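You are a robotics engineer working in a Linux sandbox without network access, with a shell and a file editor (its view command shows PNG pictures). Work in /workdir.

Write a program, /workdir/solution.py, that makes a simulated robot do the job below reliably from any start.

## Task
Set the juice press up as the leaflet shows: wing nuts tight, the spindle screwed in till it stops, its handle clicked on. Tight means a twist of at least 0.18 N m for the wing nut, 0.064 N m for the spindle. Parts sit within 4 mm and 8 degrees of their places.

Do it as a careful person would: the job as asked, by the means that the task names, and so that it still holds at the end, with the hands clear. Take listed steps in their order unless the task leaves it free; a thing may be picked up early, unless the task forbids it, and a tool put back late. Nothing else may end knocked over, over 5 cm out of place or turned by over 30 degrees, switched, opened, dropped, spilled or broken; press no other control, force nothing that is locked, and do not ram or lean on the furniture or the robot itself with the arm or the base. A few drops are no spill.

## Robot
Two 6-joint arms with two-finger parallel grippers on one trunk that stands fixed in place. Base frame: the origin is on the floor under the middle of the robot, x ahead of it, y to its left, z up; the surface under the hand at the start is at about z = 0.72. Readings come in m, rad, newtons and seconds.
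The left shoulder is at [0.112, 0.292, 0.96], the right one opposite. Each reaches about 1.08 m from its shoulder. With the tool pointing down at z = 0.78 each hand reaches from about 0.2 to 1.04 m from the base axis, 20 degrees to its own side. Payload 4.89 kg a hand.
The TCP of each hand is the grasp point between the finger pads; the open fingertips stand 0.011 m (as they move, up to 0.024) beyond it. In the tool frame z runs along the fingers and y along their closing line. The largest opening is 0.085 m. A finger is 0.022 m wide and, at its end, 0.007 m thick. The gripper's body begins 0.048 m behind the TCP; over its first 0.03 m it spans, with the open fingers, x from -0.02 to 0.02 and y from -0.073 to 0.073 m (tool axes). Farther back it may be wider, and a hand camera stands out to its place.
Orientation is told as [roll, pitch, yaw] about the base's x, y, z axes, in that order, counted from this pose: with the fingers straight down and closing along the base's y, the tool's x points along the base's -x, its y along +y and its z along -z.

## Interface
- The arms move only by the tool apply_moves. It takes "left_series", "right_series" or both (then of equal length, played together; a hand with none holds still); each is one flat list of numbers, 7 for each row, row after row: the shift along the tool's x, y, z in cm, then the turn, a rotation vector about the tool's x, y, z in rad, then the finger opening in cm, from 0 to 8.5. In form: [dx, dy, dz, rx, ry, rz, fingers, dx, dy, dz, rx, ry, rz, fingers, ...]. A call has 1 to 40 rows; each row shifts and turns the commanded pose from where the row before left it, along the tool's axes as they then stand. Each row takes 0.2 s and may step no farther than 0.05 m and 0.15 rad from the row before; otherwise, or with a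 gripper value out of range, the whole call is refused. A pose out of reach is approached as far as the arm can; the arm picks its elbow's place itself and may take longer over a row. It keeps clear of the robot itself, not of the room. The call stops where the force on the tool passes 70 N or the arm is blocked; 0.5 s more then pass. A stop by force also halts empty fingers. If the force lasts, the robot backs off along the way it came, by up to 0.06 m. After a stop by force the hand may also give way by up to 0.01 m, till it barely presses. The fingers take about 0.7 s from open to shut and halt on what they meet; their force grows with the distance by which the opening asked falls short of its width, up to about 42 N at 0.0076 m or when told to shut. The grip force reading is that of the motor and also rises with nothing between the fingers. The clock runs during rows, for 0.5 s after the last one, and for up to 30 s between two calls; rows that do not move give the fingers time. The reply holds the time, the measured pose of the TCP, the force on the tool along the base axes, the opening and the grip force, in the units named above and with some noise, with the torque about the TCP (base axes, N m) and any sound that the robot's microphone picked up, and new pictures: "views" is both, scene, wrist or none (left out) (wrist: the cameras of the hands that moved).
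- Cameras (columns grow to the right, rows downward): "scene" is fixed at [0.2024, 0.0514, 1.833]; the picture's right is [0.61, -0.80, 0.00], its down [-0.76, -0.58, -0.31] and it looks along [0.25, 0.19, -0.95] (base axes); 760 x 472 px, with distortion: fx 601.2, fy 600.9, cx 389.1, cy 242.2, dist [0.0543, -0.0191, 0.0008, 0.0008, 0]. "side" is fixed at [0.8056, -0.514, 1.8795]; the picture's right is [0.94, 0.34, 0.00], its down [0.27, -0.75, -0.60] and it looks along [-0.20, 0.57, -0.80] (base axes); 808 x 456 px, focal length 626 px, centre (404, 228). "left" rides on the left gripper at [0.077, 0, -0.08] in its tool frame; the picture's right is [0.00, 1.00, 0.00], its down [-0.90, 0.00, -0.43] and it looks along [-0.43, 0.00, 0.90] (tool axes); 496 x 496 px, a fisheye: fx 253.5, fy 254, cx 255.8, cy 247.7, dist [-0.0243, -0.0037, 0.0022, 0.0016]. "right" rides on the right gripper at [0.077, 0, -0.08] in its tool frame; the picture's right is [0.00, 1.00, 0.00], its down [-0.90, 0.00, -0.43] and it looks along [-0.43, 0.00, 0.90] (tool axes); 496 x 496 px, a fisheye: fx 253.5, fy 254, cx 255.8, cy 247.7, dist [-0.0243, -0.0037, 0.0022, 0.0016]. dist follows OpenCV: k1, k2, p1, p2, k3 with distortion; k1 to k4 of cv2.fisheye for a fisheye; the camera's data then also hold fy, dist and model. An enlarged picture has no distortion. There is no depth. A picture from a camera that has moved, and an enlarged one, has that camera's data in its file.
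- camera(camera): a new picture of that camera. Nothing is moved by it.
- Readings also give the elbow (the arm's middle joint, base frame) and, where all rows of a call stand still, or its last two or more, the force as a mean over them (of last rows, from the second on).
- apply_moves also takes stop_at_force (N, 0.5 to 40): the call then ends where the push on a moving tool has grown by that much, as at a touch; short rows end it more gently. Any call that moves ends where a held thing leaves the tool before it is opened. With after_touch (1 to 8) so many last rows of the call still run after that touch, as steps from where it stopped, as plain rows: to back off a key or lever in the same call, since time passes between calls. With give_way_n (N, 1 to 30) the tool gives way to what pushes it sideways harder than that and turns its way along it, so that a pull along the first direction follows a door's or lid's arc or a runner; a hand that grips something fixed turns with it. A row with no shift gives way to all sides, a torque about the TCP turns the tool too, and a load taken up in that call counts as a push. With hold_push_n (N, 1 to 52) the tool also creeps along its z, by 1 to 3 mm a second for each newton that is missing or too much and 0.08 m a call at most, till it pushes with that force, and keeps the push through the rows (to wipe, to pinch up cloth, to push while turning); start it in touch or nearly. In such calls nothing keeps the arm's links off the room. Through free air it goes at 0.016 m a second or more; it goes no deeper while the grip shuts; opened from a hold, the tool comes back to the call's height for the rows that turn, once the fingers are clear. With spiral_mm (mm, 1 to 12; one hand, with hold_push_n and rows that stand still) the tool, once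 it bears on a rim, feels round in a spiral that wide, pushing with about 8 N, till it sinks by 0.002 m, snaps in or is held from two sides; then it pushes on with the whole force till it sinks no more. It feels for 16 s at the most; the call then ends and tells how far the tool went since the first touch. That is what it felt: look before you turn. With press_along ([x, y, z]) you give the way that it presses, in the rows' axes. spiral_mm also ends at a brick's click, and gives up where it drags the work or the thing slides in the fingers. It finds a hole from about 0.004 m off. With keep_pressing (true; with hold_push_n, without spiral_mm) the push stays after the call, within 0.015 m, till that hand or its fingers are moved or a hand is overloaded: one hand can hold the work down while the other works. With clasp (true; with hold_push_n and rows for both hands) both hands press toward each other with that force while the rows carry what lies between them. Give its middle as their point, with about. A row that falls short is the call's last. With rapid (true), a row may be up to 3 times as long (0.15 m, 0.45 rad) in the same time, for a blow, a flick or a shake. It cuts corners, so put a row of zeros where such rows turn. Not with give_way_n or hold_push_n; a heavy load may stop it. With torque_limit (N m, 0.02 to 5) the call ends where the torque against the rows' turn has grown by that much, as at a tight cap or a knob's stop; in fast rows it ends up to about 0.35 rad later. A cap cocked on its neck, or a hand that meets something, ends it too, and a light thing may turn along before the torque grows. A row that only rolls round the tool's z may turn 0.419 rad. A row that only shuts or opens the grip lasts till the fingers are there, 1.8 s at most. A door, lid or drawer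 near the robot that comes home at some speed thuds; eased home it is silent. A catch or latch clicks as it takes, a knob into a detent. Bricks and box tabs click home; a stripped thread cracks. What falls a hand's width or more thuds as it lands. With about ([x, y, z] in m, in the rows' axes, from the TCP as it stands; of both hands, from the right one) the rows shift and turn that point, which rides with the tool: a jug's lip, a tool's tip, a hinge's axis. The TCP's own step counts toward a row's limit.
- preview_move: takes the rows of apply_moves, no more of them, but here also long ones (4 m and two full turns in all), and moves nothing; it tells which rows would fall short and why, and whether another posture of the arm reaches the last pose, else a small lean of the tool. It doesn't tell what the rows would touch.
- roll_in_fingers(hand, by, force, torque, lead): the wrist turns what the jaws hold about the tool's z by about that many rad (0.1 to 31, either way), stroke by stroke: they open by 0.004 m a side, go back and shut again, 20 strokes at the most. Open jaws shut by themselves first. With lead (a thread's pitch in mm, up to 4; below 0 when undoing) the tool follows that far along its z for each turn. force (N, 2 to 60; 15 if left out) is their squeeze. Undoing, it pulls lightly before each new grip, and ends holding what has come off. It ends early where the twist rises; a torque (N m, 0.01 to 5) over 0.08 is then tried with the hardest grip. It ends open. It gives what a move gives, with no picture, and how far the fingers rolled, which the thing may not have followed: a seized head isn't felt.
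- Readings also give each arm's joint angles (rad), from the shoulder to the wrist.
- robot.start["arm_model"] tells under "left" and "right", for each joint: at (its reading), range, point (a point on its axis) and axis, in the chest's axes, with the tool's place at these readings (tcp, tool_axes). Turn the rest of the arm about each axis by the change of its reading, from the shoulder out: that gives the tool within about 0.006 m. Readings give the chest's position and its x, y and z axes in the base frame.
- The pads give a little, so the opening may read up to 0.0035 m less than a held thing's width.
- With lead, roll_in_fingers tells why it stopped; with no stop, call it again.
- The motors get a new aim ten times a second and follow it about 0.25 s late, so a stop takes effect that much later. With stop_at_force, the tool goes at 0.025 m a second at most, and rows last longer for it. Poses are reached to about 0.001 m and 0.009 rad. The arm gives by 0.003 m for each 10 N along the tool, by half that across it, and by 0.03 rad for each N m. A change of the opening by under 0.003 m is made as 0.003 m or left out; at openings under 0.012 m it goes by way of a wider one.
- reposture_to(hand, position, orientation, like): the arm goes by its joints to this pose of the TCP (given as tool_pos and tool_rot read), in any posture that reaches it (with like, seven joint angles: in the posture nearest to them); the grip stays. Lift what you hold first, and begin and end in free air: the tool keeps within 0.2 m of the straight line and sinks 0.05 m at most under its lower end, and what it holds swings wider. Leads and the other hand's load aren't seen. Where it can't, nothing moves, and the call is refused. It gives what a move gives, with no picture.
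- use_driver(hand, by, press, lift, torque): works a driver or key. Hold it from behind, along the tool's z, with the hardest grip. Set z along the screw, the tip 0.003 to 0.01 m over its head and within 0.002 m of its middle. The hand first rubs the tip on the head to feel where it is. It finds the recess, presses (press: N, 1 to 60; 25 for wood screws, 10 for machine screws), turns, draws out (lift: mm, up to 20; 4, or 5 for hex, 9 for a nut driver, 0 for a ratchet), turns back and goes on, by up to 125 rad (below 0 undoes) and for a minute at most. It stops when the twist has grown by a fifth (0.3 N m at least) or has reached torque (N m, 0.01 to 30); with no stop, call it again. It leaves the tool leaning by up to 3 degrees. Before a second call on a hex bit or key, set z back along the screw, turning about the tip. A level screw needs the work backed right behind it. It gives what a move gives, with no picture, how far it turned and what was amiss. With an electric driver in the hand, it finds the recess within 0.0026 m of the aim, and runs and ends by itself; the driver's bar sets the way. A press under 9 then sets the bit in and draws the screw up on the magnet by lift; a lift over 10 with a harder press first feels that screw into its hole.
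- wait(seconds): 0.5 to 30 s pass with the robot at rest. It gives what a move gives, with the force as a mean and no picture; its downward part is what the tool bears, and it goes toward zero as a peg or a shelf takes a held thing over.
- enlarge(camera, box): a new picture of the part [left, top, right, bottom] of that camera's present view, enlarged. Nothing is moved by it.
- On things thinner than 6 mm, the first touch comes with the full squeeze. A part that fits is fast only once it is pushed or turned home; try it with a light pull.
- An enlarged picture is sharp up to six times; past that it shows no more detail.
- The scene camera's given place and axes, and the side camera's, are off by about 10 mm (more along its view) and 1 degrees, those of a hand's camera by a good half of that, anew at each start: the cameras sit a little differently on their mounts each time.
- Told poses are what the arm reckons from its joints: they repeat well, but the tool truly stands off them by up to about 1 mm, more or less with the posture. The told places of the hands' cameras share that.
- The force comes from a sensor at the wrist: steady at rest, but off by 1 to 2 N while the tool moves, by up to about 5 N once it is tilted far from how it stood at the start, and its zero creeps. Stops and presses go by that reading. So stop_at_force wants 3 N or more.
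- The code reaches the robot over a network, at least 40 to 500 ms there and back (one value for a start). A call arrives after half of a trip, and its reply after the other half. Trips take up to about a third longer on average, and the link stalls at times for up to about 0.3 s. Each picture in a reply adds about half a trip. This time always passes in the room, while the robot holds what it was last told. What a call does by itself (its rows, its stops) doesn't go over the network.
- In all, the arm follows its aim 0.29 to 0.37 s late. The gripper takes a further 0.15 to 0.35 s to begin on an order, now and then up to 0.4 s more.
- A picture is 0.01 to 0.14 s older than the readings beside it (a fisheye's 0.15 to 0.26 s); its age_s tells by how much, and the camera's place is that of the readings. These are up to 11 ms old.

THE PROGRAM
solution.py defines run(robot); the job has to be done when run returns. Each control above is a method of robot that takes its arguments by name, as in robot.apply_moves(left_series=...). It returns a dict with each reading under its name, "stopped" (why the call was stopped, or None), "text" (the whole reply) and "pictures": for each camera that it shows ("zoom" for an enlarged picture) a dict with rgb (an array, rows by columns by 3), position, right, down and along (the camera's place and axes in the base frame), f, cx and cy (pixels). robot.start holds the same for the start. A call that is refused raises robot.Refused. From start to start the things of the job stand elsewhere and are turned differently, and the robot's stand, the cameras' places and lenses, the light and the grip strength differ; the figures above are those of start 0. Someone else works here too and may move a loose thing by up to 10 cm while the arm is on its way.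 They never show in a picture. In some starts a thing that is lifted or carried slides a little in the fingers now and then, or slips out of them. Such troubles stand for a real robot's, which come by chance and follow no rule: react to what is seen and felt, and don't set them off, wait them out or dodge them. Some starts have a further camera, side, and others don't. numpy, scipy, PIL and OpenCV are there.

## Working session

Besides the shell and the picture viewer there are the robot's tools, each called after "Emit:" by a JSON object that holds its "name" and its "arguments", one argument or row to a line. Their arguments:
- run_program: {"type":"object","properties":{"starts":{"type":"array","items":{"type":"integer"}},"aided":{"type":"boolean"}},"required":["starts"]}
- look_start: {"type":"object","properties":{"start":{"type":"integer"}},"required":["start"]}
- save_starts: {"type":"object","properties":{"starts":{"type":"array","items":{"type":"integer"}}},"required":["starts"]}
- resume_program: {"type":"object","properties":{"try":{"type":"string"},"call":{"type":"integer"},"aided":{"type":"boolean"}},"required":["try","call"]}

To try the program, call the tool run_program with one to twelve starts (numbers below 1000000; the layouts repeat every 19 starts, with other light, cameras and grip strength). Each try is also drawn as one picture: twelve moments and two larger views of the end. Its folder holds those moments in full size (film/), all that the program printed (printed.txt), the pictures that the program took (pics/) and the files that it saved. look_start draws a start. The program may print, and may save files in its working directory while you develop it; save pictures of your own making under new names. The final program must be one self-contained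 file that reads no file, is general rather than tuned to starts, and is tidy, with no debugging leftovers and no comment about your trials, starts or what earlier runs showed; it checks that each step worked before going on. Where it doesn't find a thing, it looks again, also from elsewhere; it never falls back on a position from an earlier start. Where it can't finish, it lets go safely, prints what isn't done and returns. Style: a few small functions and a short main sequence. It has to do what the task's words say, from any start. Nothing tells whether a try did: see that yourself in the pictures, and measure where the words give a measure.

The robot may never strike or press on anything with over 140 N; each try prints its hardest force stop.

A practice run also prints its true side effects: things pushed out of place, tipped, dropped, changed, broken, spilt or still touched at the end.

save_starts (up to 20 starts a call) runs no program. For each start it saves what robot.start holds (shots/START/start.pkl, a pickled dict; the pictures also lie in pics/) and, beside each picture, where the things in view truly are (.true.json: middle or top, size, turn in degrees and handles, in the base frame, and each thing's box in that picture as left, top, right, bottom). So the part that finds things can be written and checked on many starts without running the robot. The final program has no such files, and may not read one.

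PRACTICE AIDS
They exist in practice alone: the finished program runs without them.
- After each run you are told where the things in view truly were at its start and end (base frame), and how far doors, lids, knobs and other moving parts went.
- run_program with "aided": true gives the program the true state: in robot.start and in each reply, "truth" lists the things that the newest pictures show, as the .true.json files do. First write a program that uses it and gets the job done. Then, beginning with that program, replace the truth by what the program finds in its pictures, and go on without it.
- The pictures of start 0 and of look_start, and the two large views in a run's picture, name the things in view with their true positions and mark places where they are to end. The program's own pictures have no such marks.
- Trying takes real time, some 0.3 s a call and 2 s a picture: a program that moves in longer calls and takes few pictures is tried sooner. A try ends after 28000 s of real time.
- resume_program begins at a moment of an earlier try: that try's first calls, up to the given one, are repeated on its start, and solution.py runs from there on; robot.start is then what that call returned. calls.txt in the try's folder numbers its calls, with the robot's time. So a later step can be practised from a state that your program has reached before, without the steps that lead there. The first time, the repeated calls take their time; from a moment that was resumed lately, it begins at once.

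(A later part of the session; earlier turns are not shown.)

View /workdir/pics/m0.png

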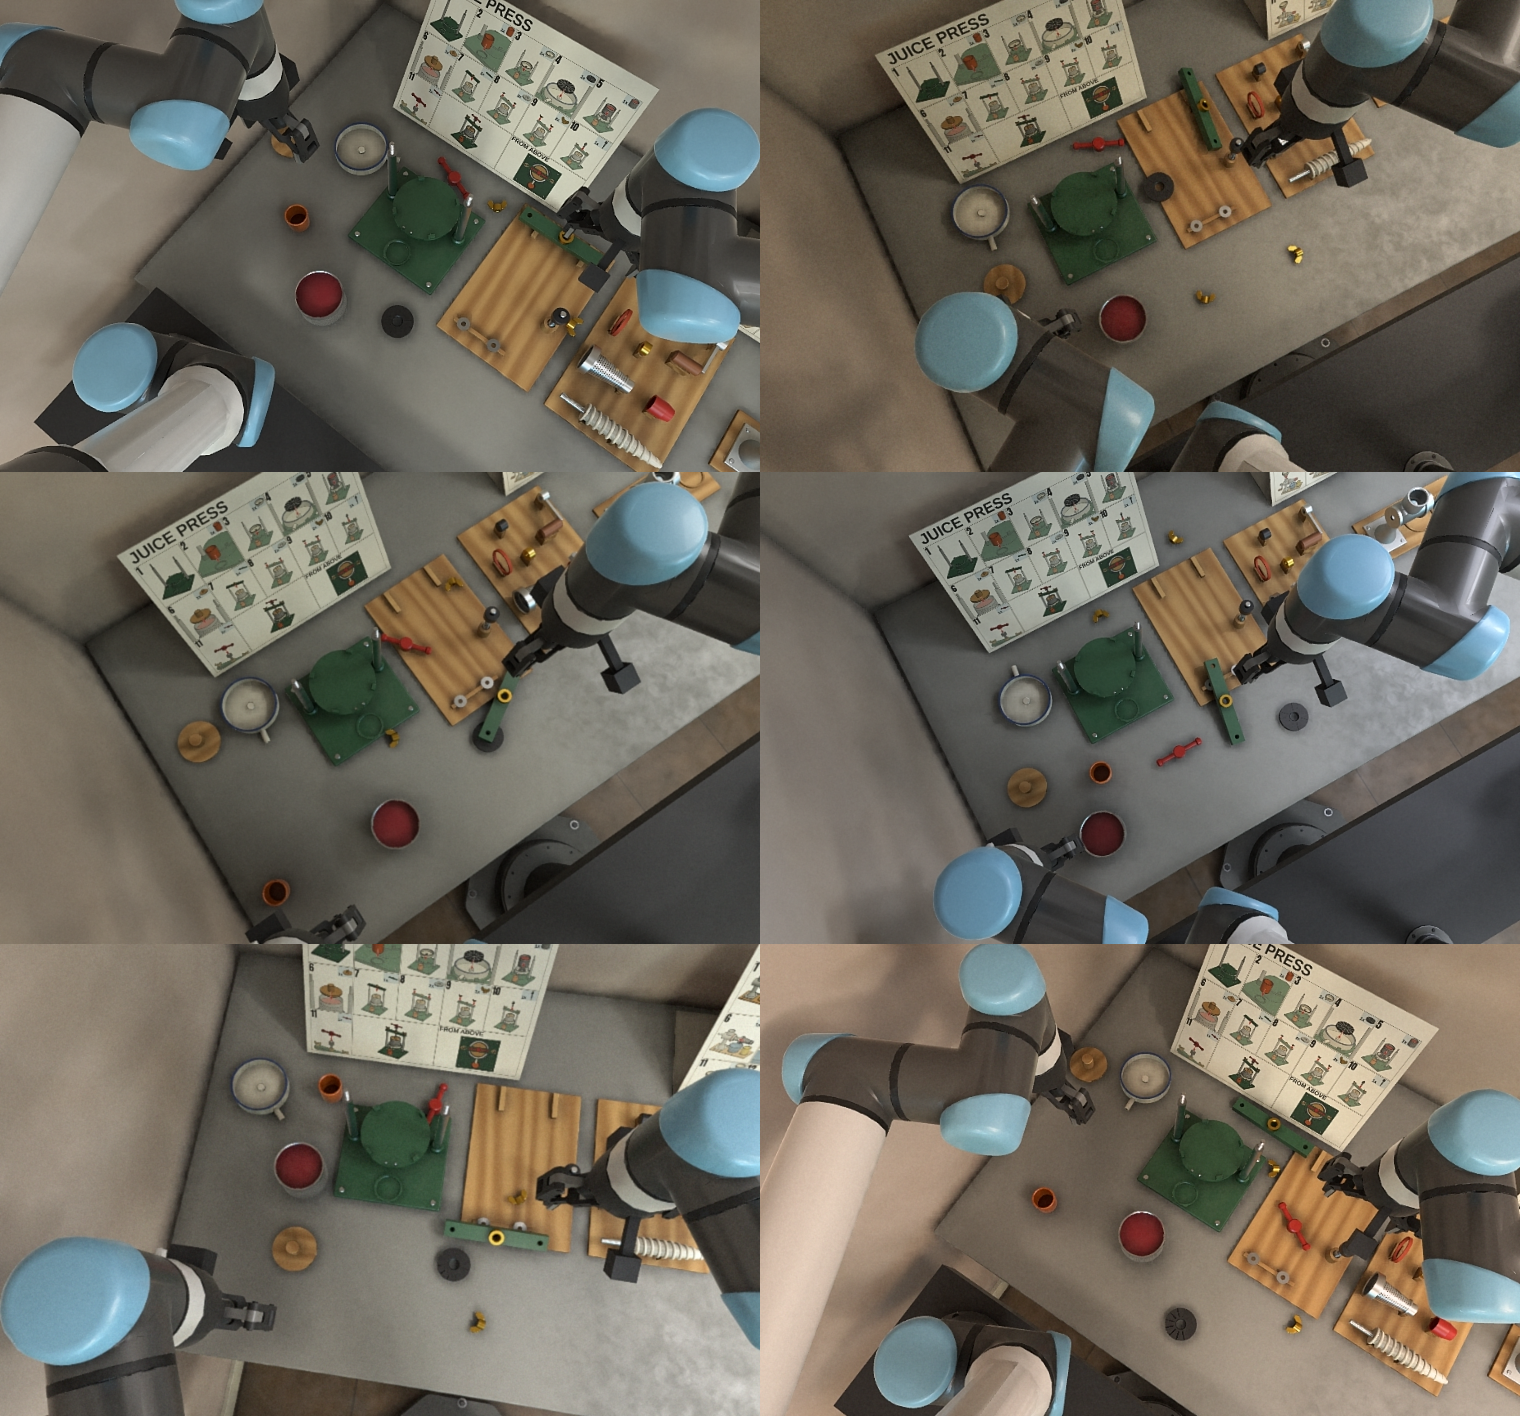

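View /workdir/pics/m1.png

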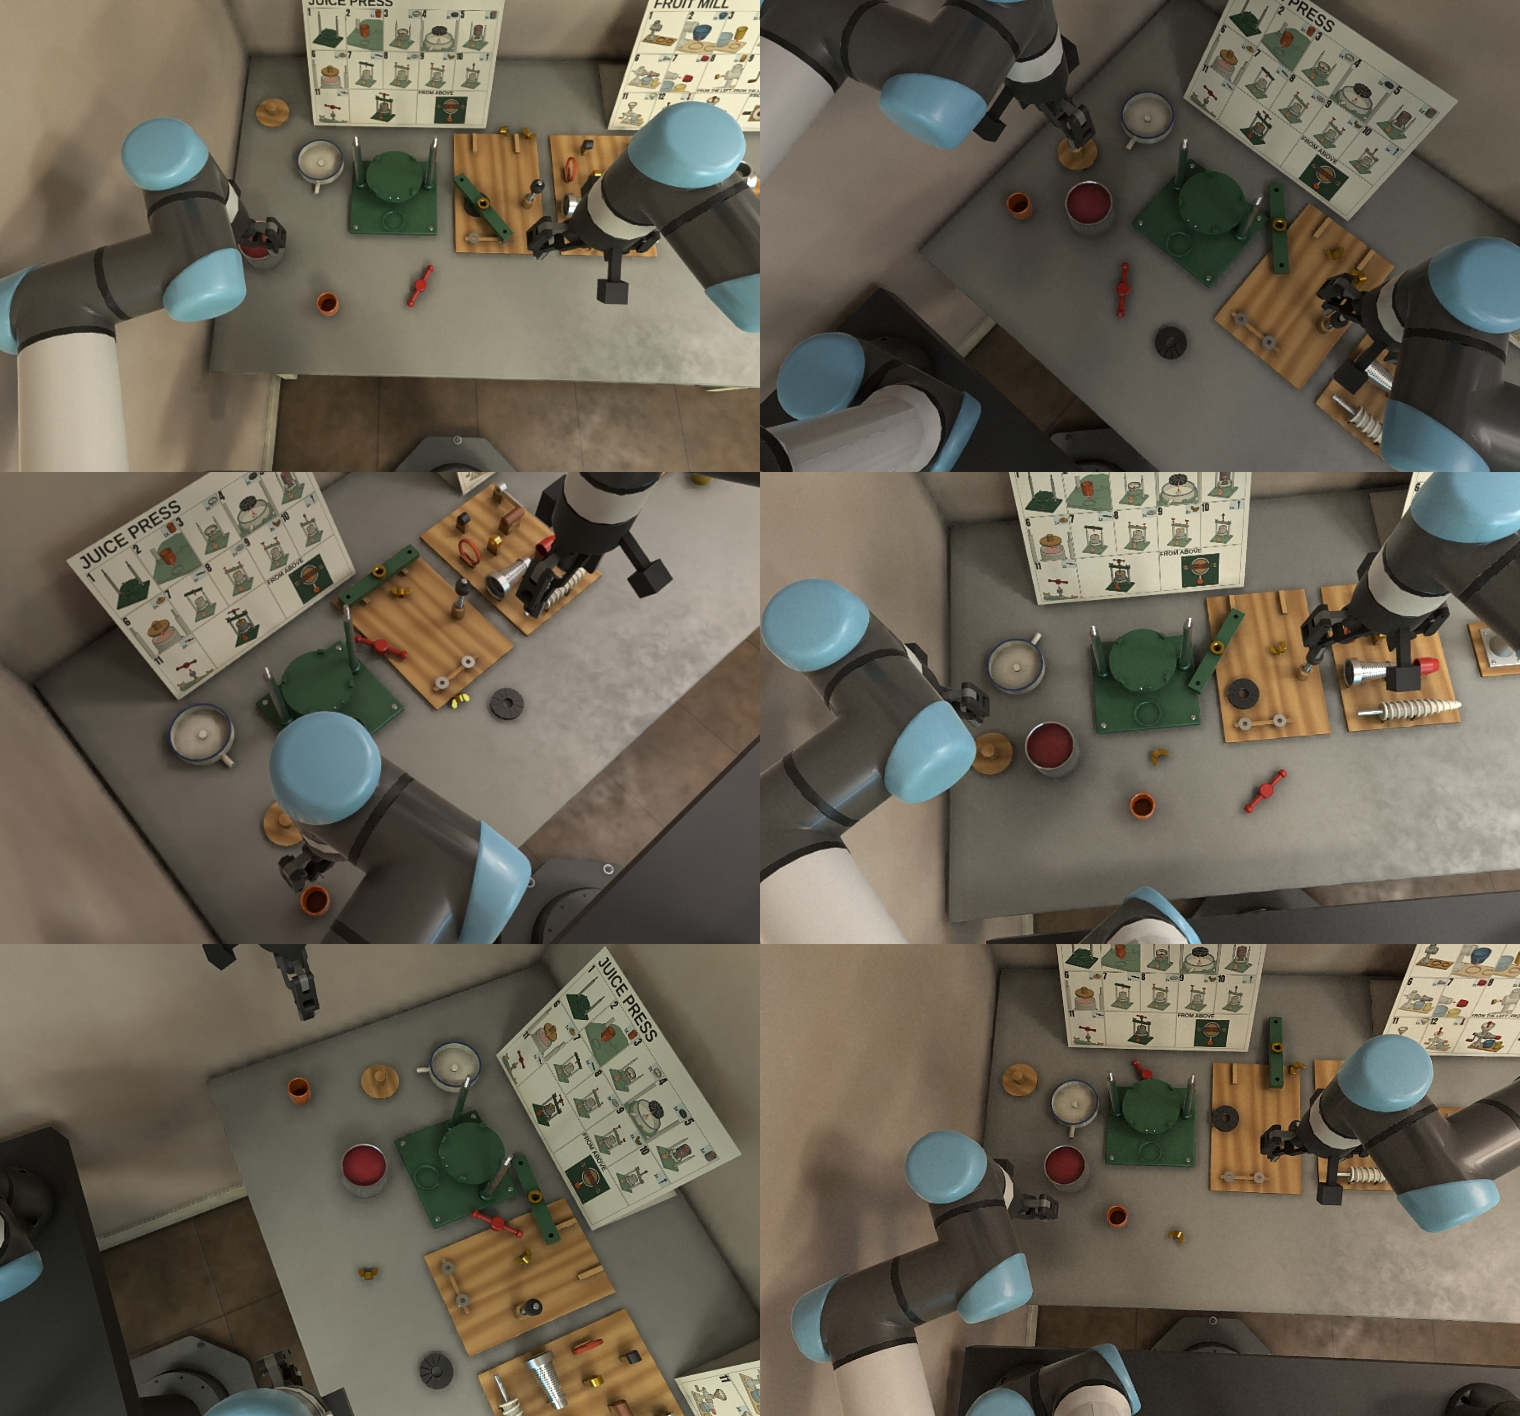

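View /workdir/pics/m2.png

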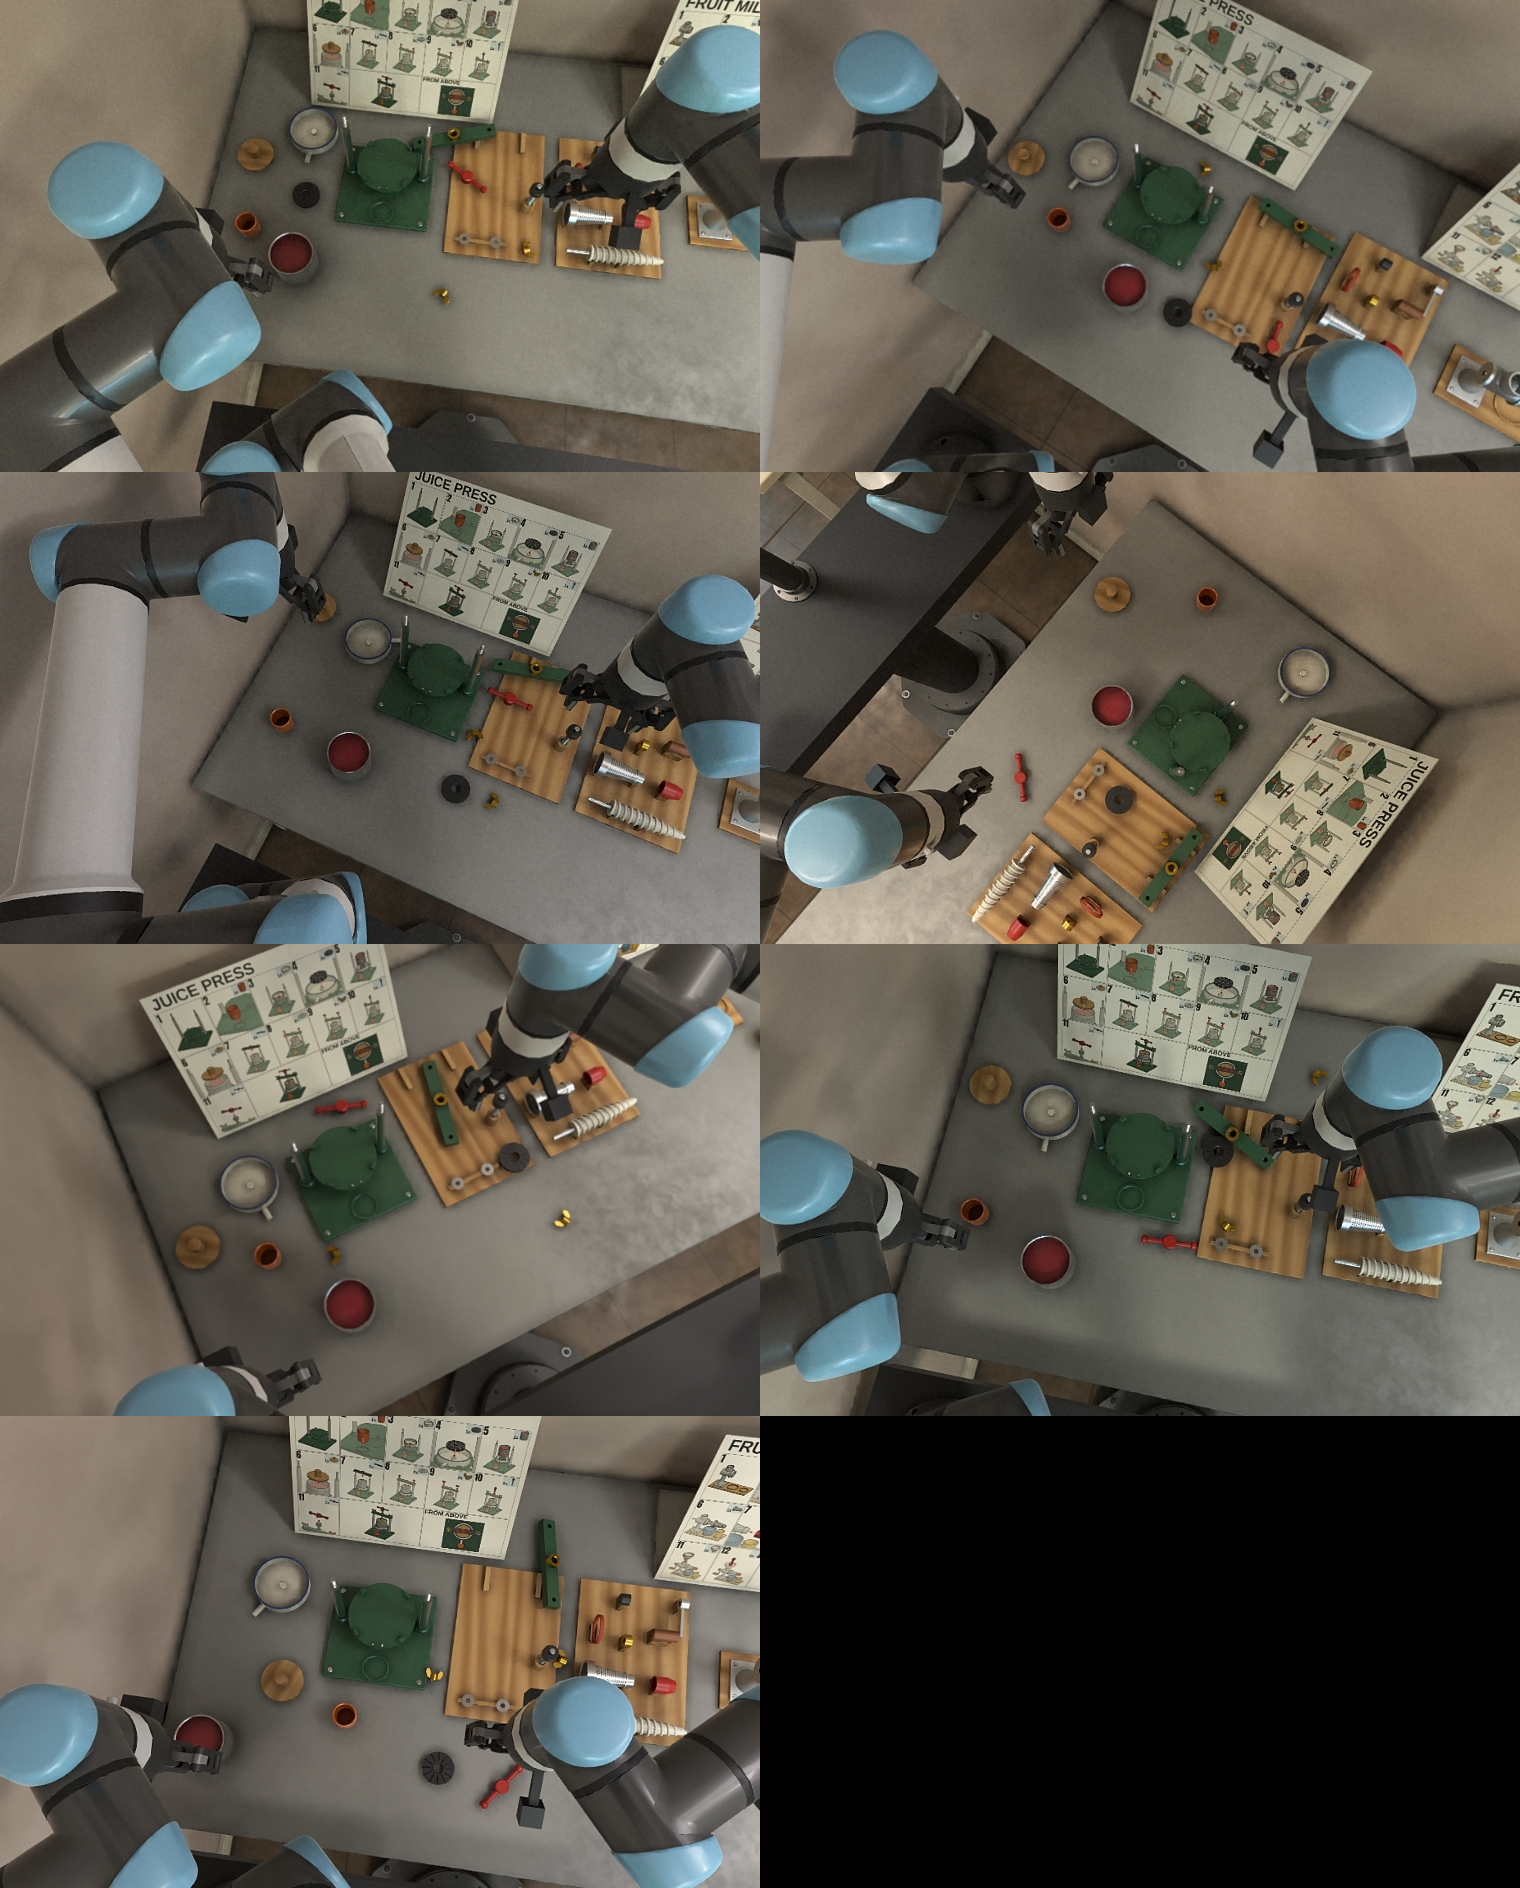

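```bash
cd /workdir; for n in "cross beam" "wing nut" "press handle" "drain disc" "washer"; do echo $n; awk -v n="$n" '/^START/{s=$2} index($0,n){sub(n,""); print s, $0}' all_truth.txt | sed -E 's/\] \[[^]]*\]/]/; s/ +/ /g'; done
```

```text
cross beam
0 [0.69, 0.022, 0.751] -90.0 0 [0.738, 0.764] 
1 [0.709, 0.007, 0.746] -8.0 33 [0.728, 0.765] 
2 [0.485, -0.033, 0.742] 121.0 1 [0.728, 0.757] 
3 [0.498, 0.076, 0.747] -10.0 9 [0.72, 0.773] 
4 [0.572, 0.059, 0.746] 89.0 26 [0.728, 0.764] 
5 [0.754, 0.188, 0.738] 86.0 3 [0.72, 0.755] 
6 [0.719, 0.012, 0.752] -144.0 1 [0.737, 0.766] 
7 [0.734, 0.087, 0.74] 40.0 5 [0.72, 0.759] 
8 [0.84, -0.028, 0.751] -90.0 0 [0.738, 0.764] 
9 [0.645, 0.117, 0.748] -35.0 2 [0.732, 0.764] 
10 [0.959, 0.089, 0.743] 83.0 17 [0.72, 0.766] 
11 [0.831, -0.069, 0.747] -2.0 9 [0.72, 0.773] 
12 [0.782, 0.176, 0.745] 105.0 7 [0.72, 0.769] 
13 [0.809, 0.099, 0.751] 84.0 0 [0.738, 0.764] 
14 [0.775, 0.113, 0.751] -77.0 0 [0.738, 0.764] 
15 [0.89, 0.022, 0.751] -90.0 0 [0.738, 0.764] 
16 [0.711, -0.016, 0.741] 168.0 0 [0.728, 0.754] 
17 [0.693, 0.046, 0.745] -119.0 21 [0.728, 0.762] 
18 [0.786, -0.045, 0.744] 7.0 24 [0.72, 0.768] 
wing nut
0 [0.563, -0.079, 0.736] 1.0 90 [0.728, 0.744] 
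0 [0.68, 0.162, 0.728] 125.0 90 [0.72, 0.736] 
1 [0.358, -0.02, 0.728] 179.0 90 [0.72, 0.736] 
1 [0.362, 0.182, 0.728] 51.0 90 [0.72, 0.736] 
2 [0.541, 0.187, 0.729] 163.0 88 [0.714, 0.744] 
2 [0.735, -0.09, 0.736] -103.0 90 [0.728, 0.744] 
3 [0.797, 0.213, 0.728] -93.0 90 [0.72, 0.736] 
3 [0.877, -0.019, 0.728] 22.0 90 [0.72, 0.736] 
4 [0.418, 0.07, 0.728] 166.0 90 [0.72, 0.736] 
4 [0.649, 0.023, 0.736] 125.0 90 [0.728, 0.744] 
5 [0.432, -0.048, 0.728] 177.0 90 [0.72, 0.736] 
5 [0.679, 0.141, 0.728] -149.0 90 [0.72, 0.736] 
6 [0.916, -0.107, 0.736] 51.0 90 [0.728, 0.744] 
6 [0.929, -0.053, 0.728] -5.0 90 [0.714, 0.743] 
7 [0.752, -0.089, 0.736] -125.0 90 [0.728, 0.744] 
7 [0.763, -0.027, 0.736] 144.0 90 [0.728, 0.744] 
8 [0.553, 0.027, 0.728] -101.0 132 [0.715, 0.742] 
8 [0.791, -0.041, 0.736] 49.0 90 [0.728, 0.744] 
9 [0.452, 0.249, 0.728] -52.0 90 [0.72, 0.736] 
9 [0.642, -0.004, 0.736] 109.0 90 [0.728, 0.744] 
10 [0.605, 0.081, 0.728] 163.0 90 [0.72, 0.736] 
10 [0.889, -0.005, 0.736] -162.0 90 [0.728, 0.744] 
11 [0.399, 0.148, 0.728] -115.0 90 [0.72, 0.736] 
11 [0.795, -0.117, 0.736] -57.0 90 [0.728, 0.744] 
12 [0.422, 0.165, 0.728] -123.0 90 [0.72, 0.736] 
12 [0.539, 0.0, 0.736] 24.0 90 [0.728, 0.744] 
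13 [0.648, 0.212, 0.736] 125.0 90 [0.728, 0.744] 
13 [0.831, 0.334, 0.728] -144.0 90 [0.72, 0.736] 
14 [0.464, 0.097, 0.728] 170.0 90 [0.72, 0.736] 
14 [0.586, 0.182, 0.728] -67.0 90 [0.717, 0.74] 
15 [0.846, 0.05, 0.736] -71.0 90 [0.728, 0.744] 
15 [0.886, 0.198, 0.728] 138.0 90 [0.72, 0.736] 
16 [0.395, -0.117, 0.728] 114.0 90 [0.72, 0.736] 
16 [0.526, 0.303, 0.728] 176.0 90 [0.72, 0.736] 
17 [0.52, 0.027, 0.736] 60.0 90 [0.728, 0.744] 
17 [0.851, -0.1, 0.728] -35.0 90 [0.72, 0.736] 
18 [0.536, 0.151, 0.73] 88.0 87 [0.714, 0.745] 
18 [0.6, -0.084, 0.729] 165.0 84 [0.719, 0.739] 
press handle
0 [0.678, 0.264, 0.729] 69.0 0 [0.72, 0.738] 
1 [0.739, 0.228, 0.729] -112.0 0 [0.72, 0.738] 
2 [0.681, 0.062, 0.737] 39.0 0 [0.728, 0.746] 
3 [0.453, 0.21, 0.729] 90.0 0 [0.72, 0.738] 
4 [0.807, 0.198, 0.734] 165.0 8 [0.717, 0.751] 
5 [0.595, 0.048, 0.737] -120.0 0 [0.728, 0.746] 
6 [0.535, 0.15, 0.729] 152.0 0 [0.72, 0.738] 
7 [0.446, 0.236, 0.729] -144.0 0 [0.72, 0.738] 
8 [0.725, 0.067, 0.737] 28.0 0 [0.728, 0.746] 
9 [0.368, 0.061, 0.729] 130.0 0 [0.72, 0.738] 
10 [0.869, 0.074, 0.737] -47.0 1 [0.727, 0.748] 
11 [0.766, 0.225, 0.734] 40.0 7 [0.718, 0.749] 
12 [0.69, 0.138, 0.737] -124.0 0 [0.728, 0.746] 
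13 [0.566, 0.031, 0.737] 10.0 0 [0.728, 0.746] 
14 [0.694, 0.141, 0.737] 87.0 0 [0.728, 0.746] 
15 [0.523, -0.035, 0.729] 137.0 0 [0.72, 0.738] 
16 [0.793, 0.165, 0.729] 73.0 0 [0.72, 0.738] 
17 [0.467, 0.125, 0.729] -86.0 0 [0.72, 0.738] 
18 [0.349, 0.003, 0.729] 142.0 0 [0.72, 0.738] 
drain disc
0 [0.379, 0.183, 0.725] -52.0 0 [0.72, 0.73] 
1 [0.601, 0.16, 0.733] -26.0 0 [0.728, 0.738] 
2 [0.44, 0.033, 0.725] 154.0 0 [0.72, 0.73] 
3 [0.401, -0.04, 0.725] -136.0 0 [0.72, 0.73] 
4 [0.513, 0.125, 0.725] 12.0 0 [0.72, 0.73] 
5 [0.315, 0.133, 0.725] -165.0 0 [0.72, 0.73] 
6 [0.73, 0.022, 0.733] -90.0 0 [0.728, 0.738] 
7 [0.428, 0.103, 0.725] 45.0 0 [0.72, 0.73] 
8 [0.491, -0.033, 0.725] 178.0 0 [0.72, 0.73] 
9 [0.556, 0.076, 0.733] -172.0 0 [0.728, 0.738] 
10 [0.651, -0.127, 0.725] -6.0 0 [0.72, 0.73] 
11 [0.668, 0.044, 0.733] 175.0 0 [0.728, 0.738] 
12 [0.608, 0.482, 0.725] 46.0 0 [0.72, 0.73] 
13 [0.527, 0.227, 0.73] -81.0 9 [0.72, 0.74] 
14 [0.459, 0.177, 0.725] -170.0 0 [0.72, 0.73] 
15 [0.719, 0.06, 0.733] 170.0 0 [0.728, 0.738] 
16 [0.545, -0.094, 0.733] 165.0 0 [0.728, 0.738] 
17 [0.657, 0.067, 0.733] 49.0 0 [0.728, 0.738] 
18 [0.365, 0.121, 0.725] 123.0 0 [0.72, 0.73] 
washer
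0 [0.445, 0.017, 0.738] -90.0 0 [0.737, 0.74] 
0 [0.445, 0.082, 0.738] -90.0 0 [0.737, 0.74] 
1 [0.495, 0.067, 0.738] -90.0 0 [0.737, 0.74] 
1 [0.495, 0.132, 0.738] -90.0 0 [0.737, 0.74] 
2 [0.526, 0.04, 0.738] -89.0 0 [0.737, 0.74] 
2 [0.527, -0.025, 0.738] -89.0 0 [0.737, 0.74] 
3 [0.545, 0.017, 0.738] -90.0 0 [0.737, 0.74] 
3 [0.545, 0.082, 0.739] -90.0 8 [0.736, 0.742] 
4 [0.592, 0.082, 0.739] -91.0 26 [0.733, 0.746] 
4 [0.593, 0.017, 0.74] -90.0 24 [0.734, 0.746] 
5 [0.495, 0.017, 0.738] -90.0 0 [0.737, 0.74] 
5 [0.495, 0.082, 0.738] -90.0 0 [0.737, 0.74] 
6 [0.645, -0.033, 0.739] -91.0 1 [0.737, 0.74] 
6 [0.645, 0.032, 0.738] -90.0 0 [0.737, 0.74] 
7 [0.545, -0.033, 0.738] -90.0 0 [0.737, 0.74] 
7 [0.545, 0.032, 0.738] -90.0 0 [0.737, 0.74] 
8 [0.595, -0.033, 0.738] -90.0 0 [0.737, 0.74] 
8 [0.595, 0.032, 0.738] -90.0 0 [0.737, 0.74] 
9 [0.495, 0.017, 0.738] -90.0 0 [0.737, 0.74] 
9 [0.495, 0.082, 0.738] -90.0 0 [0.737, 0.74] 
10 [0.745, -0.033, 0.738] -90.0 0 [0.737, 0.74] 
10 [0.745, 0.032, 0.738] -90.0 0 [0.737, 0.74] 
11 [0.531, -0.028, 0.738] -91.0 0 [0.737, 0.74] 
11 [0.532, 0.037, 0.738] -91.0 0 [0.737, 0.74] 
12 [0.545, 0.067, 0.738] -90.0 0 [0.737, 0.74] 
12 [0.545, 0.132, 0.738] -90.0 0 [0.737, 0.74] 
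13 [0.555, 0.167, 0.738] -87.0 0 [0.737, 0.74] 
13 [0.559, 0.102, 0.738] -87.0 0 [0.737, 0.74] 
14 [0.545, 0.067, 0.738] -90.0 0 [0.737, 0.74] 
14 [0.545, 0.132, 0.738] -90.0 0 [0.737, 0.74] 
15 [0.645, 0.017, 0.738] -90.0 0 [0.737, 0.74] 
15 [0.645, 0.082, 0.738] -90.0 0 [0.737, 0.74] 
16 [0.545, -0.033, 0.738] -90.0 0 [0.737, 0.74] 
16 [0.545, 0.032, 0.738] -90.0 0 [0.737, 0.74] 
17 [0.481, -0.034, 0.738] -90.0 0 [0.737, 0.74] 
17 [0.481, 0.031, 0.738] -90.0 0 [0.737, 0.74] 
18 [0.495, 0.017, 0.738] -90.0 0 [0.737, 0.74] 
18 [0.495, 0.082, 0.738] -90.0 0 [0.737, 0.74] 
```

```bash
cd /workdir; cat > solution.py <<'EOF'
import numpy as np
from scipy.spatial.transform import Rotation as Rot
R0=np.diag([-1.,1,-1])
def pose(r,h):
    return np.array(r[h+'_tool_pos']), Rot.from_euler('xyz',r[h+'_tool_rot']).as_matrix()@R0
def run(robot):
    r=robot.start
    def go(h,p,R,g=8.5,**k):
        nonlocal r
        p0,Rc=pose(r,h)
        rv=Rot.from_matrix(Rc.T@R).as_rotvec()
        n=int(max(1,np.ceil(np.linalg.norm(p-p0)/.04),np.ceil(np.linalg.norm(rv)/.14)))
        rows=[]
        for i in range(n):
            rows+=list(Rc.T@(p-p0)/n*100)+list(rv/n)+[g]
            Rc=Rc@Rot.from_rotvec(rv/n).as_matrix()
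        r=robot.apply_moves(**{h+'_series':[float(x) for x in rows]},**k)
        print(r['text'])
    print(r.keys())
    r2=robot.enlarge(camera='scene',box=[300,0,500,130]); print(r2['text'],{k:v for k,v in r2['pictures']['zoom'].items() if k!='rgb'},r2['pictures']['zoom']['rgb'].shape)
    go('right',np.array([.5,-.3,1.1]),R0)
    # leaflet with the left hand camera
    R=Rot.from_euler('xyz',[0,-.5,0]).as_matrix()@R0
    go('left',np.array([.72,.28,1.12]),R0,views='both')
    Rz=Rot.from_euler('z',np.pi/2).as_matrix()
    for b in ([0,0,248,248],[248,0,496,248],[124,124,372,372]):
        r2=robot.enlarge(camera='left',box=b); print(r2['text'],{k:v for k,v in r2['pictures']['zoom'].items() if k!='rgb'},r2['pictures']['zoom']['rgb'].shape)
    go('left',np.array([.4,.6,1.1]),R0,views='both')
    for x in (305,365,425):
        for y in (0,45,):
            robot.enlarge(camera='scene',box=[x,y,x+85,y+75])
EOF
```

```text
(no output)
```

Emit:
{"name": "run_program", "arguments": {
  "starts": [6]
}}

```text
start 6: the program ran to its end; ended at 8 s after 13 calls; force stops 0; side effects: none; picture: runs/002_start6/film.png
truly, at the start (base frame, m): juice beaker middle [0.486, 0.348, 0.741], turned -63.0 degrees; juice pan middle [0.819, 0.389, 0.732], turned -94.0 degrees; drain disc middle [0.73, 0.022, 0.733], turned -90.0 degrees; press basket middle [0.611, 0.496, 0.757], turned -53.0 degrees; pressing plate middle [0.97, 0.516, 0.736], turned -102.0 degrees; cross beam middle [0.719, 0.012, 0.752], turned -144.0 degrees; washer middle [0.645, 0.032, 0.738], turned -90.0 degrees; washer middle [0.645, -0.033, 0.739], turned -91.0 degrees; wing nut middle [0.929, -0.053, 0.728], turned -5.0 degrees; wing nut middle [0.916, -0.107, 0.736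], turned 51.0 degrees; spindle middle [0.735, -0.093, 0.784], turned -90.0 degrees; press handle middle [0.535, 0.15, 0.729], turned 152.0 degrees
truly, at the end (base frame, m): juice beaker middle [0.486, 0.348, 0.741], turned -63.0 degrees; juice pan middle [0.819, 0.389, 0.732], turned -94.0 degrees; drain disc middle [0.73, 0.022, 0.733], turned -90.0 degrees; press basket middle [0.611, 0.496, 0.757], turned -53.0 degrees; pressing plate middle [0.97, 0.516, 0.736], turned -102.0 degrees; cross beam middle [0.719, 0.012, 0.752], turned -144.0 degrees; washer middle [0.645, 0.032, 0.738], turned -90.0 degrees; washer middle [0.645, -0.033, 0.739], turned -91.0 degrees; wing nut middle [0.929, -0.053, 0.728], turned -5.0 degrees; wing nut middle [0.916, -0.107, 0.736], turned 51.0 degrees; spindle middle [0.735, -0.093, 0.784], turned -90.0 degrees; press handle middle [0.535, 0.15, 0.729], turned 152.0 degrees; auger middle [0.64, -0.264, 0.76], turned -96.0 degrees; peel spout middle [0.72, -0.315, 0.76], turned 88.0 degrees; cone sieve middle [0.72, -0.214, 0.76], turned 89.0 degrees
eft_finger_gap: 0.0851
left_finger_force: 0.1
left_joint angles: [0.012, 0.414, 0.0, 1.126, 1.536, 1.573, 0.012]
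left_elbow: [0.231, 0.4109, 1.3491]
right_tool_pos: [0.4994, -0.2995, 1.0999]
right_tool_rot: [0.0, 0.0, 0.0]
right_force: [-0.1, 0.1, -0.7]
right_ft_torque: [-0.03, -0.03, 0.01]
right_finger_gap: 0.0851
right_finger_force: 0.0
right_joint angles: [-0.03, -0.127, 0.0, 1.799, 1.672, 1.571, -0.03]
right_elbow: [0.0061, -0.411, 1.382]
left joints allow a turn about the tool's z of: [2.967, -2.967]
chest position: [-0.0001, 0.0001, 0.9598]
chest axes: [[1.0, -0.0001, 0.0002], [0.0001, 1.0, 0.0], [-0.0002, 0.0, 1.0]]
0.91 times; it has an f, cx and cy of its own {'position': array([0.6442, 0.2791, 1.2003]), 'right': array([1.2e-03, 1.0e+00, 9.0e-04]), 'down': array([ 0.9037, -0.0015,  0.4281]), 'along': array([ 4.281e-01,  3.000e-04, -9.037e-01]), 'f': 231.0, 'cx': 495.3, 'cy': 495.3, 'age_s': 0.189} (496, 496, 3)
0.89 times; it has an f, cx and cy of its own {'position': array([0.6439, 0.2794, 1.2005]), 'right': array([1.2e-03, 1.0e+00, 3.0e-04]), 'down': array([ 0.9034, -0.0012,  0.4289]), 'along': array([ 4.289e-01, -3.000e-04, -9.034e-01]), 'f': 226.1, 'cx': 10.9, 'cy': 484.7, 'age_s': 0.209} (496, 496, 3)
1.62 times; it has an f, cx and cy of its own {'position': array([0.6439, 0.2793, 1.2004]), 'right': array([1.3e-03, 1.0e+00, 1.0e-04]), 'down': array([ 0.9033, -0.0012,  0.429 ]), 'along': array([ 4.290e-01, -4.000e-04, -9.033e-01]), 'f': 410.7, 'cx': 266.7, 'cy': 247.1, 'age_s': 0.22} (496, 496, 3)
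time_s: 6.9
left_tool_pos: [0.5464, 0.4522, 1.1081]
left_tool_rot: [-0.007, -0.007, -0.004]
left_force: [-0.5, -1.7, -1.1]
left_ft_torque: [0.19, -0.07, -0.02]
left_finger_gap: 0.0851
left_finger_force: 0.1
left_joint angles: [-0.349, -0.056, 0.0, 1.716, 1.665, 1.562, -0.353]
left_elbow: [0.04, 0.4051, 1.3839]
right_tool_pos: [0.4996, -0.2997, 1.0998]
right_tool_rot: [0.0, 0.002, 0.0]
right_force: [0.1, 0.5, -0.6]
right_ft_torque: [-0.07, 0.02, 0.01]
right_finger_gap: 0.0851
right_finger_force: 0.0
right_joint angles: [-0.031, -0.127, 0.0, 1.799, 1.672, 1.571, -0.031]
right_elbow: [0.0061, -0.411, 1.382]
left joints allow a turn about the tool's z of: [2.618, -3.316]
the left forearm leant on something, up to 36 N
chest position: [-0.0001, -0.0001, 0.9598]
chest axes: [[1.0, 0.0001, 0.0001], [-0.0001, 1.0, 0.0002], [-0.0001, -0.0002, 1.0]]
stops so far: 1
stopped in row 9 (left hand): the arm was blocked; the commanded pose is now the measured one
```

View /workdir/runs/002_start6/film.png

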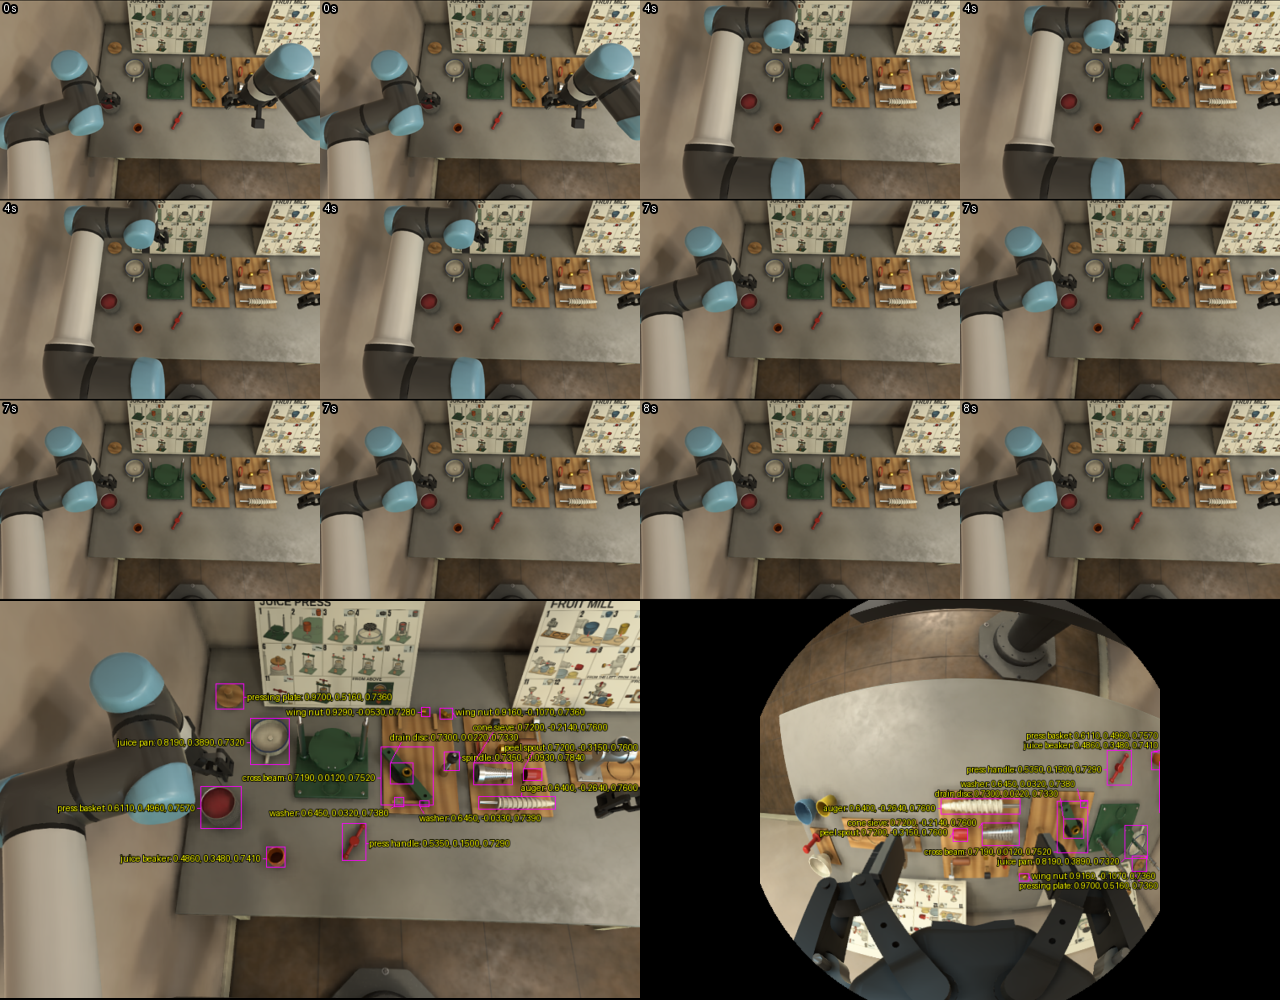

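```bash
cd /workdir; ls -R runs/002_start6; cat runs/002_start6/calls.txt | cut -c1-200; head -50 runs/002_start6/printed.txt
```

```text
runs/002_start6:
calls.txt
film
film.png
pics
printed.txt
solution.py

runs/002_start6/film:
00_0s.png
01_0s.png
02_4s.png
03_4s.png
04_4s.png
05_4s.png
06_7s.png
07_7s.png
08_7s.png
09_7s.png
10_8s.png
11_8s.png

runs/002_start6/pics:
000_left.json
000_left.png
000_right.json
000_right.png
000_scene.json
000_scene.png
000_side.json
000_side.png
001_zoom.json
001_zoom.png
003_left.json
003_left.png
003_scene.json
003_scene.png
004_zoom.json
004_zoom.png
005_zoom.json
005_zoom.png
006_zoom.json
006_zoom.png
007_left.json
007_left.png
007_scene.json
007_scene.png
008_zoom.json
008_zoom.png
009_zoom.json
009_zoom.png
010_zoom.json
010_zoom.png
011_zoom.json
011_zoom.png
012_zoom.json
012_zoom.png
013_zoom.json
013_zoom.png
1 0.1 s enlarge
2 2.2 s apply_moves
3 4.3 s apply_moves
4 4.5 s enlarge
5 4.6 s enlarge
6 4.7 s enlarge
7 6.9 s apply_moves
8 7.1 s enlarge
9 7.2 s enlarge
10 7.3 s enlarge
11 7.5 s enlarge
12 7.6 s enlarge
13 7.7 s enlarge
dict_keys(['stopped', 'text', 'time_s', 'left_tool_pos', 'left_tool_rot', 'left_force', 'left_ft_torque', 'left_finger_gap', 'left_finger_force', 'left_joint angles', 'left_elbow', 'right_tool_pos', 'right_tool_rot', 'right_force', 'right_ft_torque', 'right_finger_gap', 'right_finger_force', 'right_joint angles', 'right_elbow', 'chest position', 'chest axes', 'pictures', 'arm_model'])
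3.69 times; it has an f, cx and cy of its own {'position': array([0.2495, 0.2062, 1.8235]), 'right': array([ 0.0158, -0.9999,  0.    ]), 'down': array([-0.9433, -0.0149, -0.3315]), 'along': array([ 0.3315,  0.0053, -0.9435]), 'f': 1904.6, 'cx': 340.2, 'cy': 884.4, 'age_s': 0.071} (473, 760, 3)
time_s: 2.2
left_tool_pos: [0.4919, 0.4386, 1.0909]
left_tool_rot: [0.0, 0.0, 0.0]
left_force: [-0.3, 0.2, 0.2]
left_ft_torque: [-0.03, -0.04, -0.01]
left_finger_gap: 0.0851
left_finger_force: 0.1
left_joint angles: [-0.358, -0.185, 0.0, 1.871, 1.686, 1.571, -0.358]
left_elbow: [-0.011, 0.386, 1.3778]
right_tool_pos: [0.4995, -0.2997, 1.1]
right_tool_rot: [0.004, 0.002, 0.0]
right_force: [0.5, 1.1, -0.3]
right_ft_torque: [-0.16, 0.05, 0.02]
right_finger_gap: 0.0851
right_finger_force: 0.1
right_joint angles: [-0.033, -0.127, 0.0, 1.799, 1.67, 1.567, -0.033]
right_elbow: [0.0061, -0.411, 1.382]
right joints allow a turn about the tool's z of: [2.967, -2.967]
chest position: [-0.0001, 0.0002, 0.9598]
chest axes: [[1.0, -0.0001, 0.0001], [0.0001, 1.0, -0.0001], [-0.0001, 0.0001, 1.0]]
time_s: 4.3
left_tool_pos: [0.7197, 0.2784, 1.1197]
left_tool_rot: [0.002, 0.004, 0.0]
left_force: [-0.5, -0.2, -0.2]
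left_ft_torque: [-0.01, -0.05, 0.0]
left_finger_gap: 0.0851
left_finger_force: 0.1
left_joint angles: [0.012, 0.414, 0.0, 1.126, 1.536, 1.573, 0.012]
left_elbow: [0.231, 0.4109, 1.3491]
right_tool_pos: [0.4994, -0.2995, 1.0999]
right_tool_rot: [0.0, 0.0, 0.0]
right_force: [-0.1, 0.1, -0.7]
right_ft_torque: [-0.03, -0.03, 0.01]
right_finger_gap: 0.0851
right_finger_force: 0.0
right_joint angles: [-0.03, -0.127, 0.0, 1.799, 1.672, 1.571, -0.03]
right_elbow: [0.0061, -0.411, 1.382]
left joints allow a turn about the tool's z of: [2.967, -2.967]
chest position: [-0.0001, 0.0001, 0.9598]
chest axes: [[1.0, -0.0001, 0.0002], [0.0001, 1.0, 0.0], [-0.0002, 0.0, 1.0]]
0.91 times; it has an f, cx and cy of its own {'position': array([0.6442, 0.2791, 1.2003]), 'right': array([1.2e-03, 1.0e+00, 9.0e-04]), 'down': array([ 0.9037, -0.0015,  0.4281]), 'along': array([ 4.281e-01,  3.000e-04, -9.037e-01]), 'f': 231.0, 'cx': 495.3, 'cy': 495.3, 'age_s': 0.189} (496, 496, 3)
0.89 times; it has an f, cx and cy of its own {'position': array([0.6439, 0.2794, 1.2005]), 'right': array([1.2e-03, 1.0e+00, 3.0e-04]), 'down': array([ 0.9034, -0.0012,  0.4289]), 'along': array([ 4.289e-01, -3.000e-04, -9.034e-01]), 'f': 226.1, 'cx': 10.9, 'cy': 484.7, 'age_s': 0.209} (496, 496, 3)
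1.62 times; it has an f, cx and cy of its own {'position': array([0.6439, 0.2793, 1.2004]), 'right': array([1.3e-03, 1.0e+00, 1.0e-04]), 'down': array([ 0.9033, -0.0012,  0.429 ]), 'along': array([ 4.290e-01, -4.000e-04, -9.033e-01]), 'f': 410.7, 'cx': 266.7, 'cy': 247.1, 'age_s': 0.22} (496, 496, 3)
time_s: 6.9
left_tool_pos: [0.5464, 0.4522, 1.1081]
left_tool_rot: [-0.007, -0.007, -0.004]
left_force: [-0.5, -1.7, -1.1]
left_ft_torque: [0.19, -0.07, -0.02]
```

```bash
cd /workdir; python3 -c "
from PIL import Image
W=Image.new('RGB',(760*2,473*3))
for i,k in enumerate([8,10,12,9,11,13]):
    im=Image.open(f'runs/002_start6/pics/{k:03d}_zoom.png'); print(im.size)
    W.paste(im,((i//3)*760,(i%3)*473))
W.save('pics/m.png')
"
```

```text
(760, 473)
(760, 473)
(760, 473)
(760, 473)
(760, 473)
(760, 473)
```

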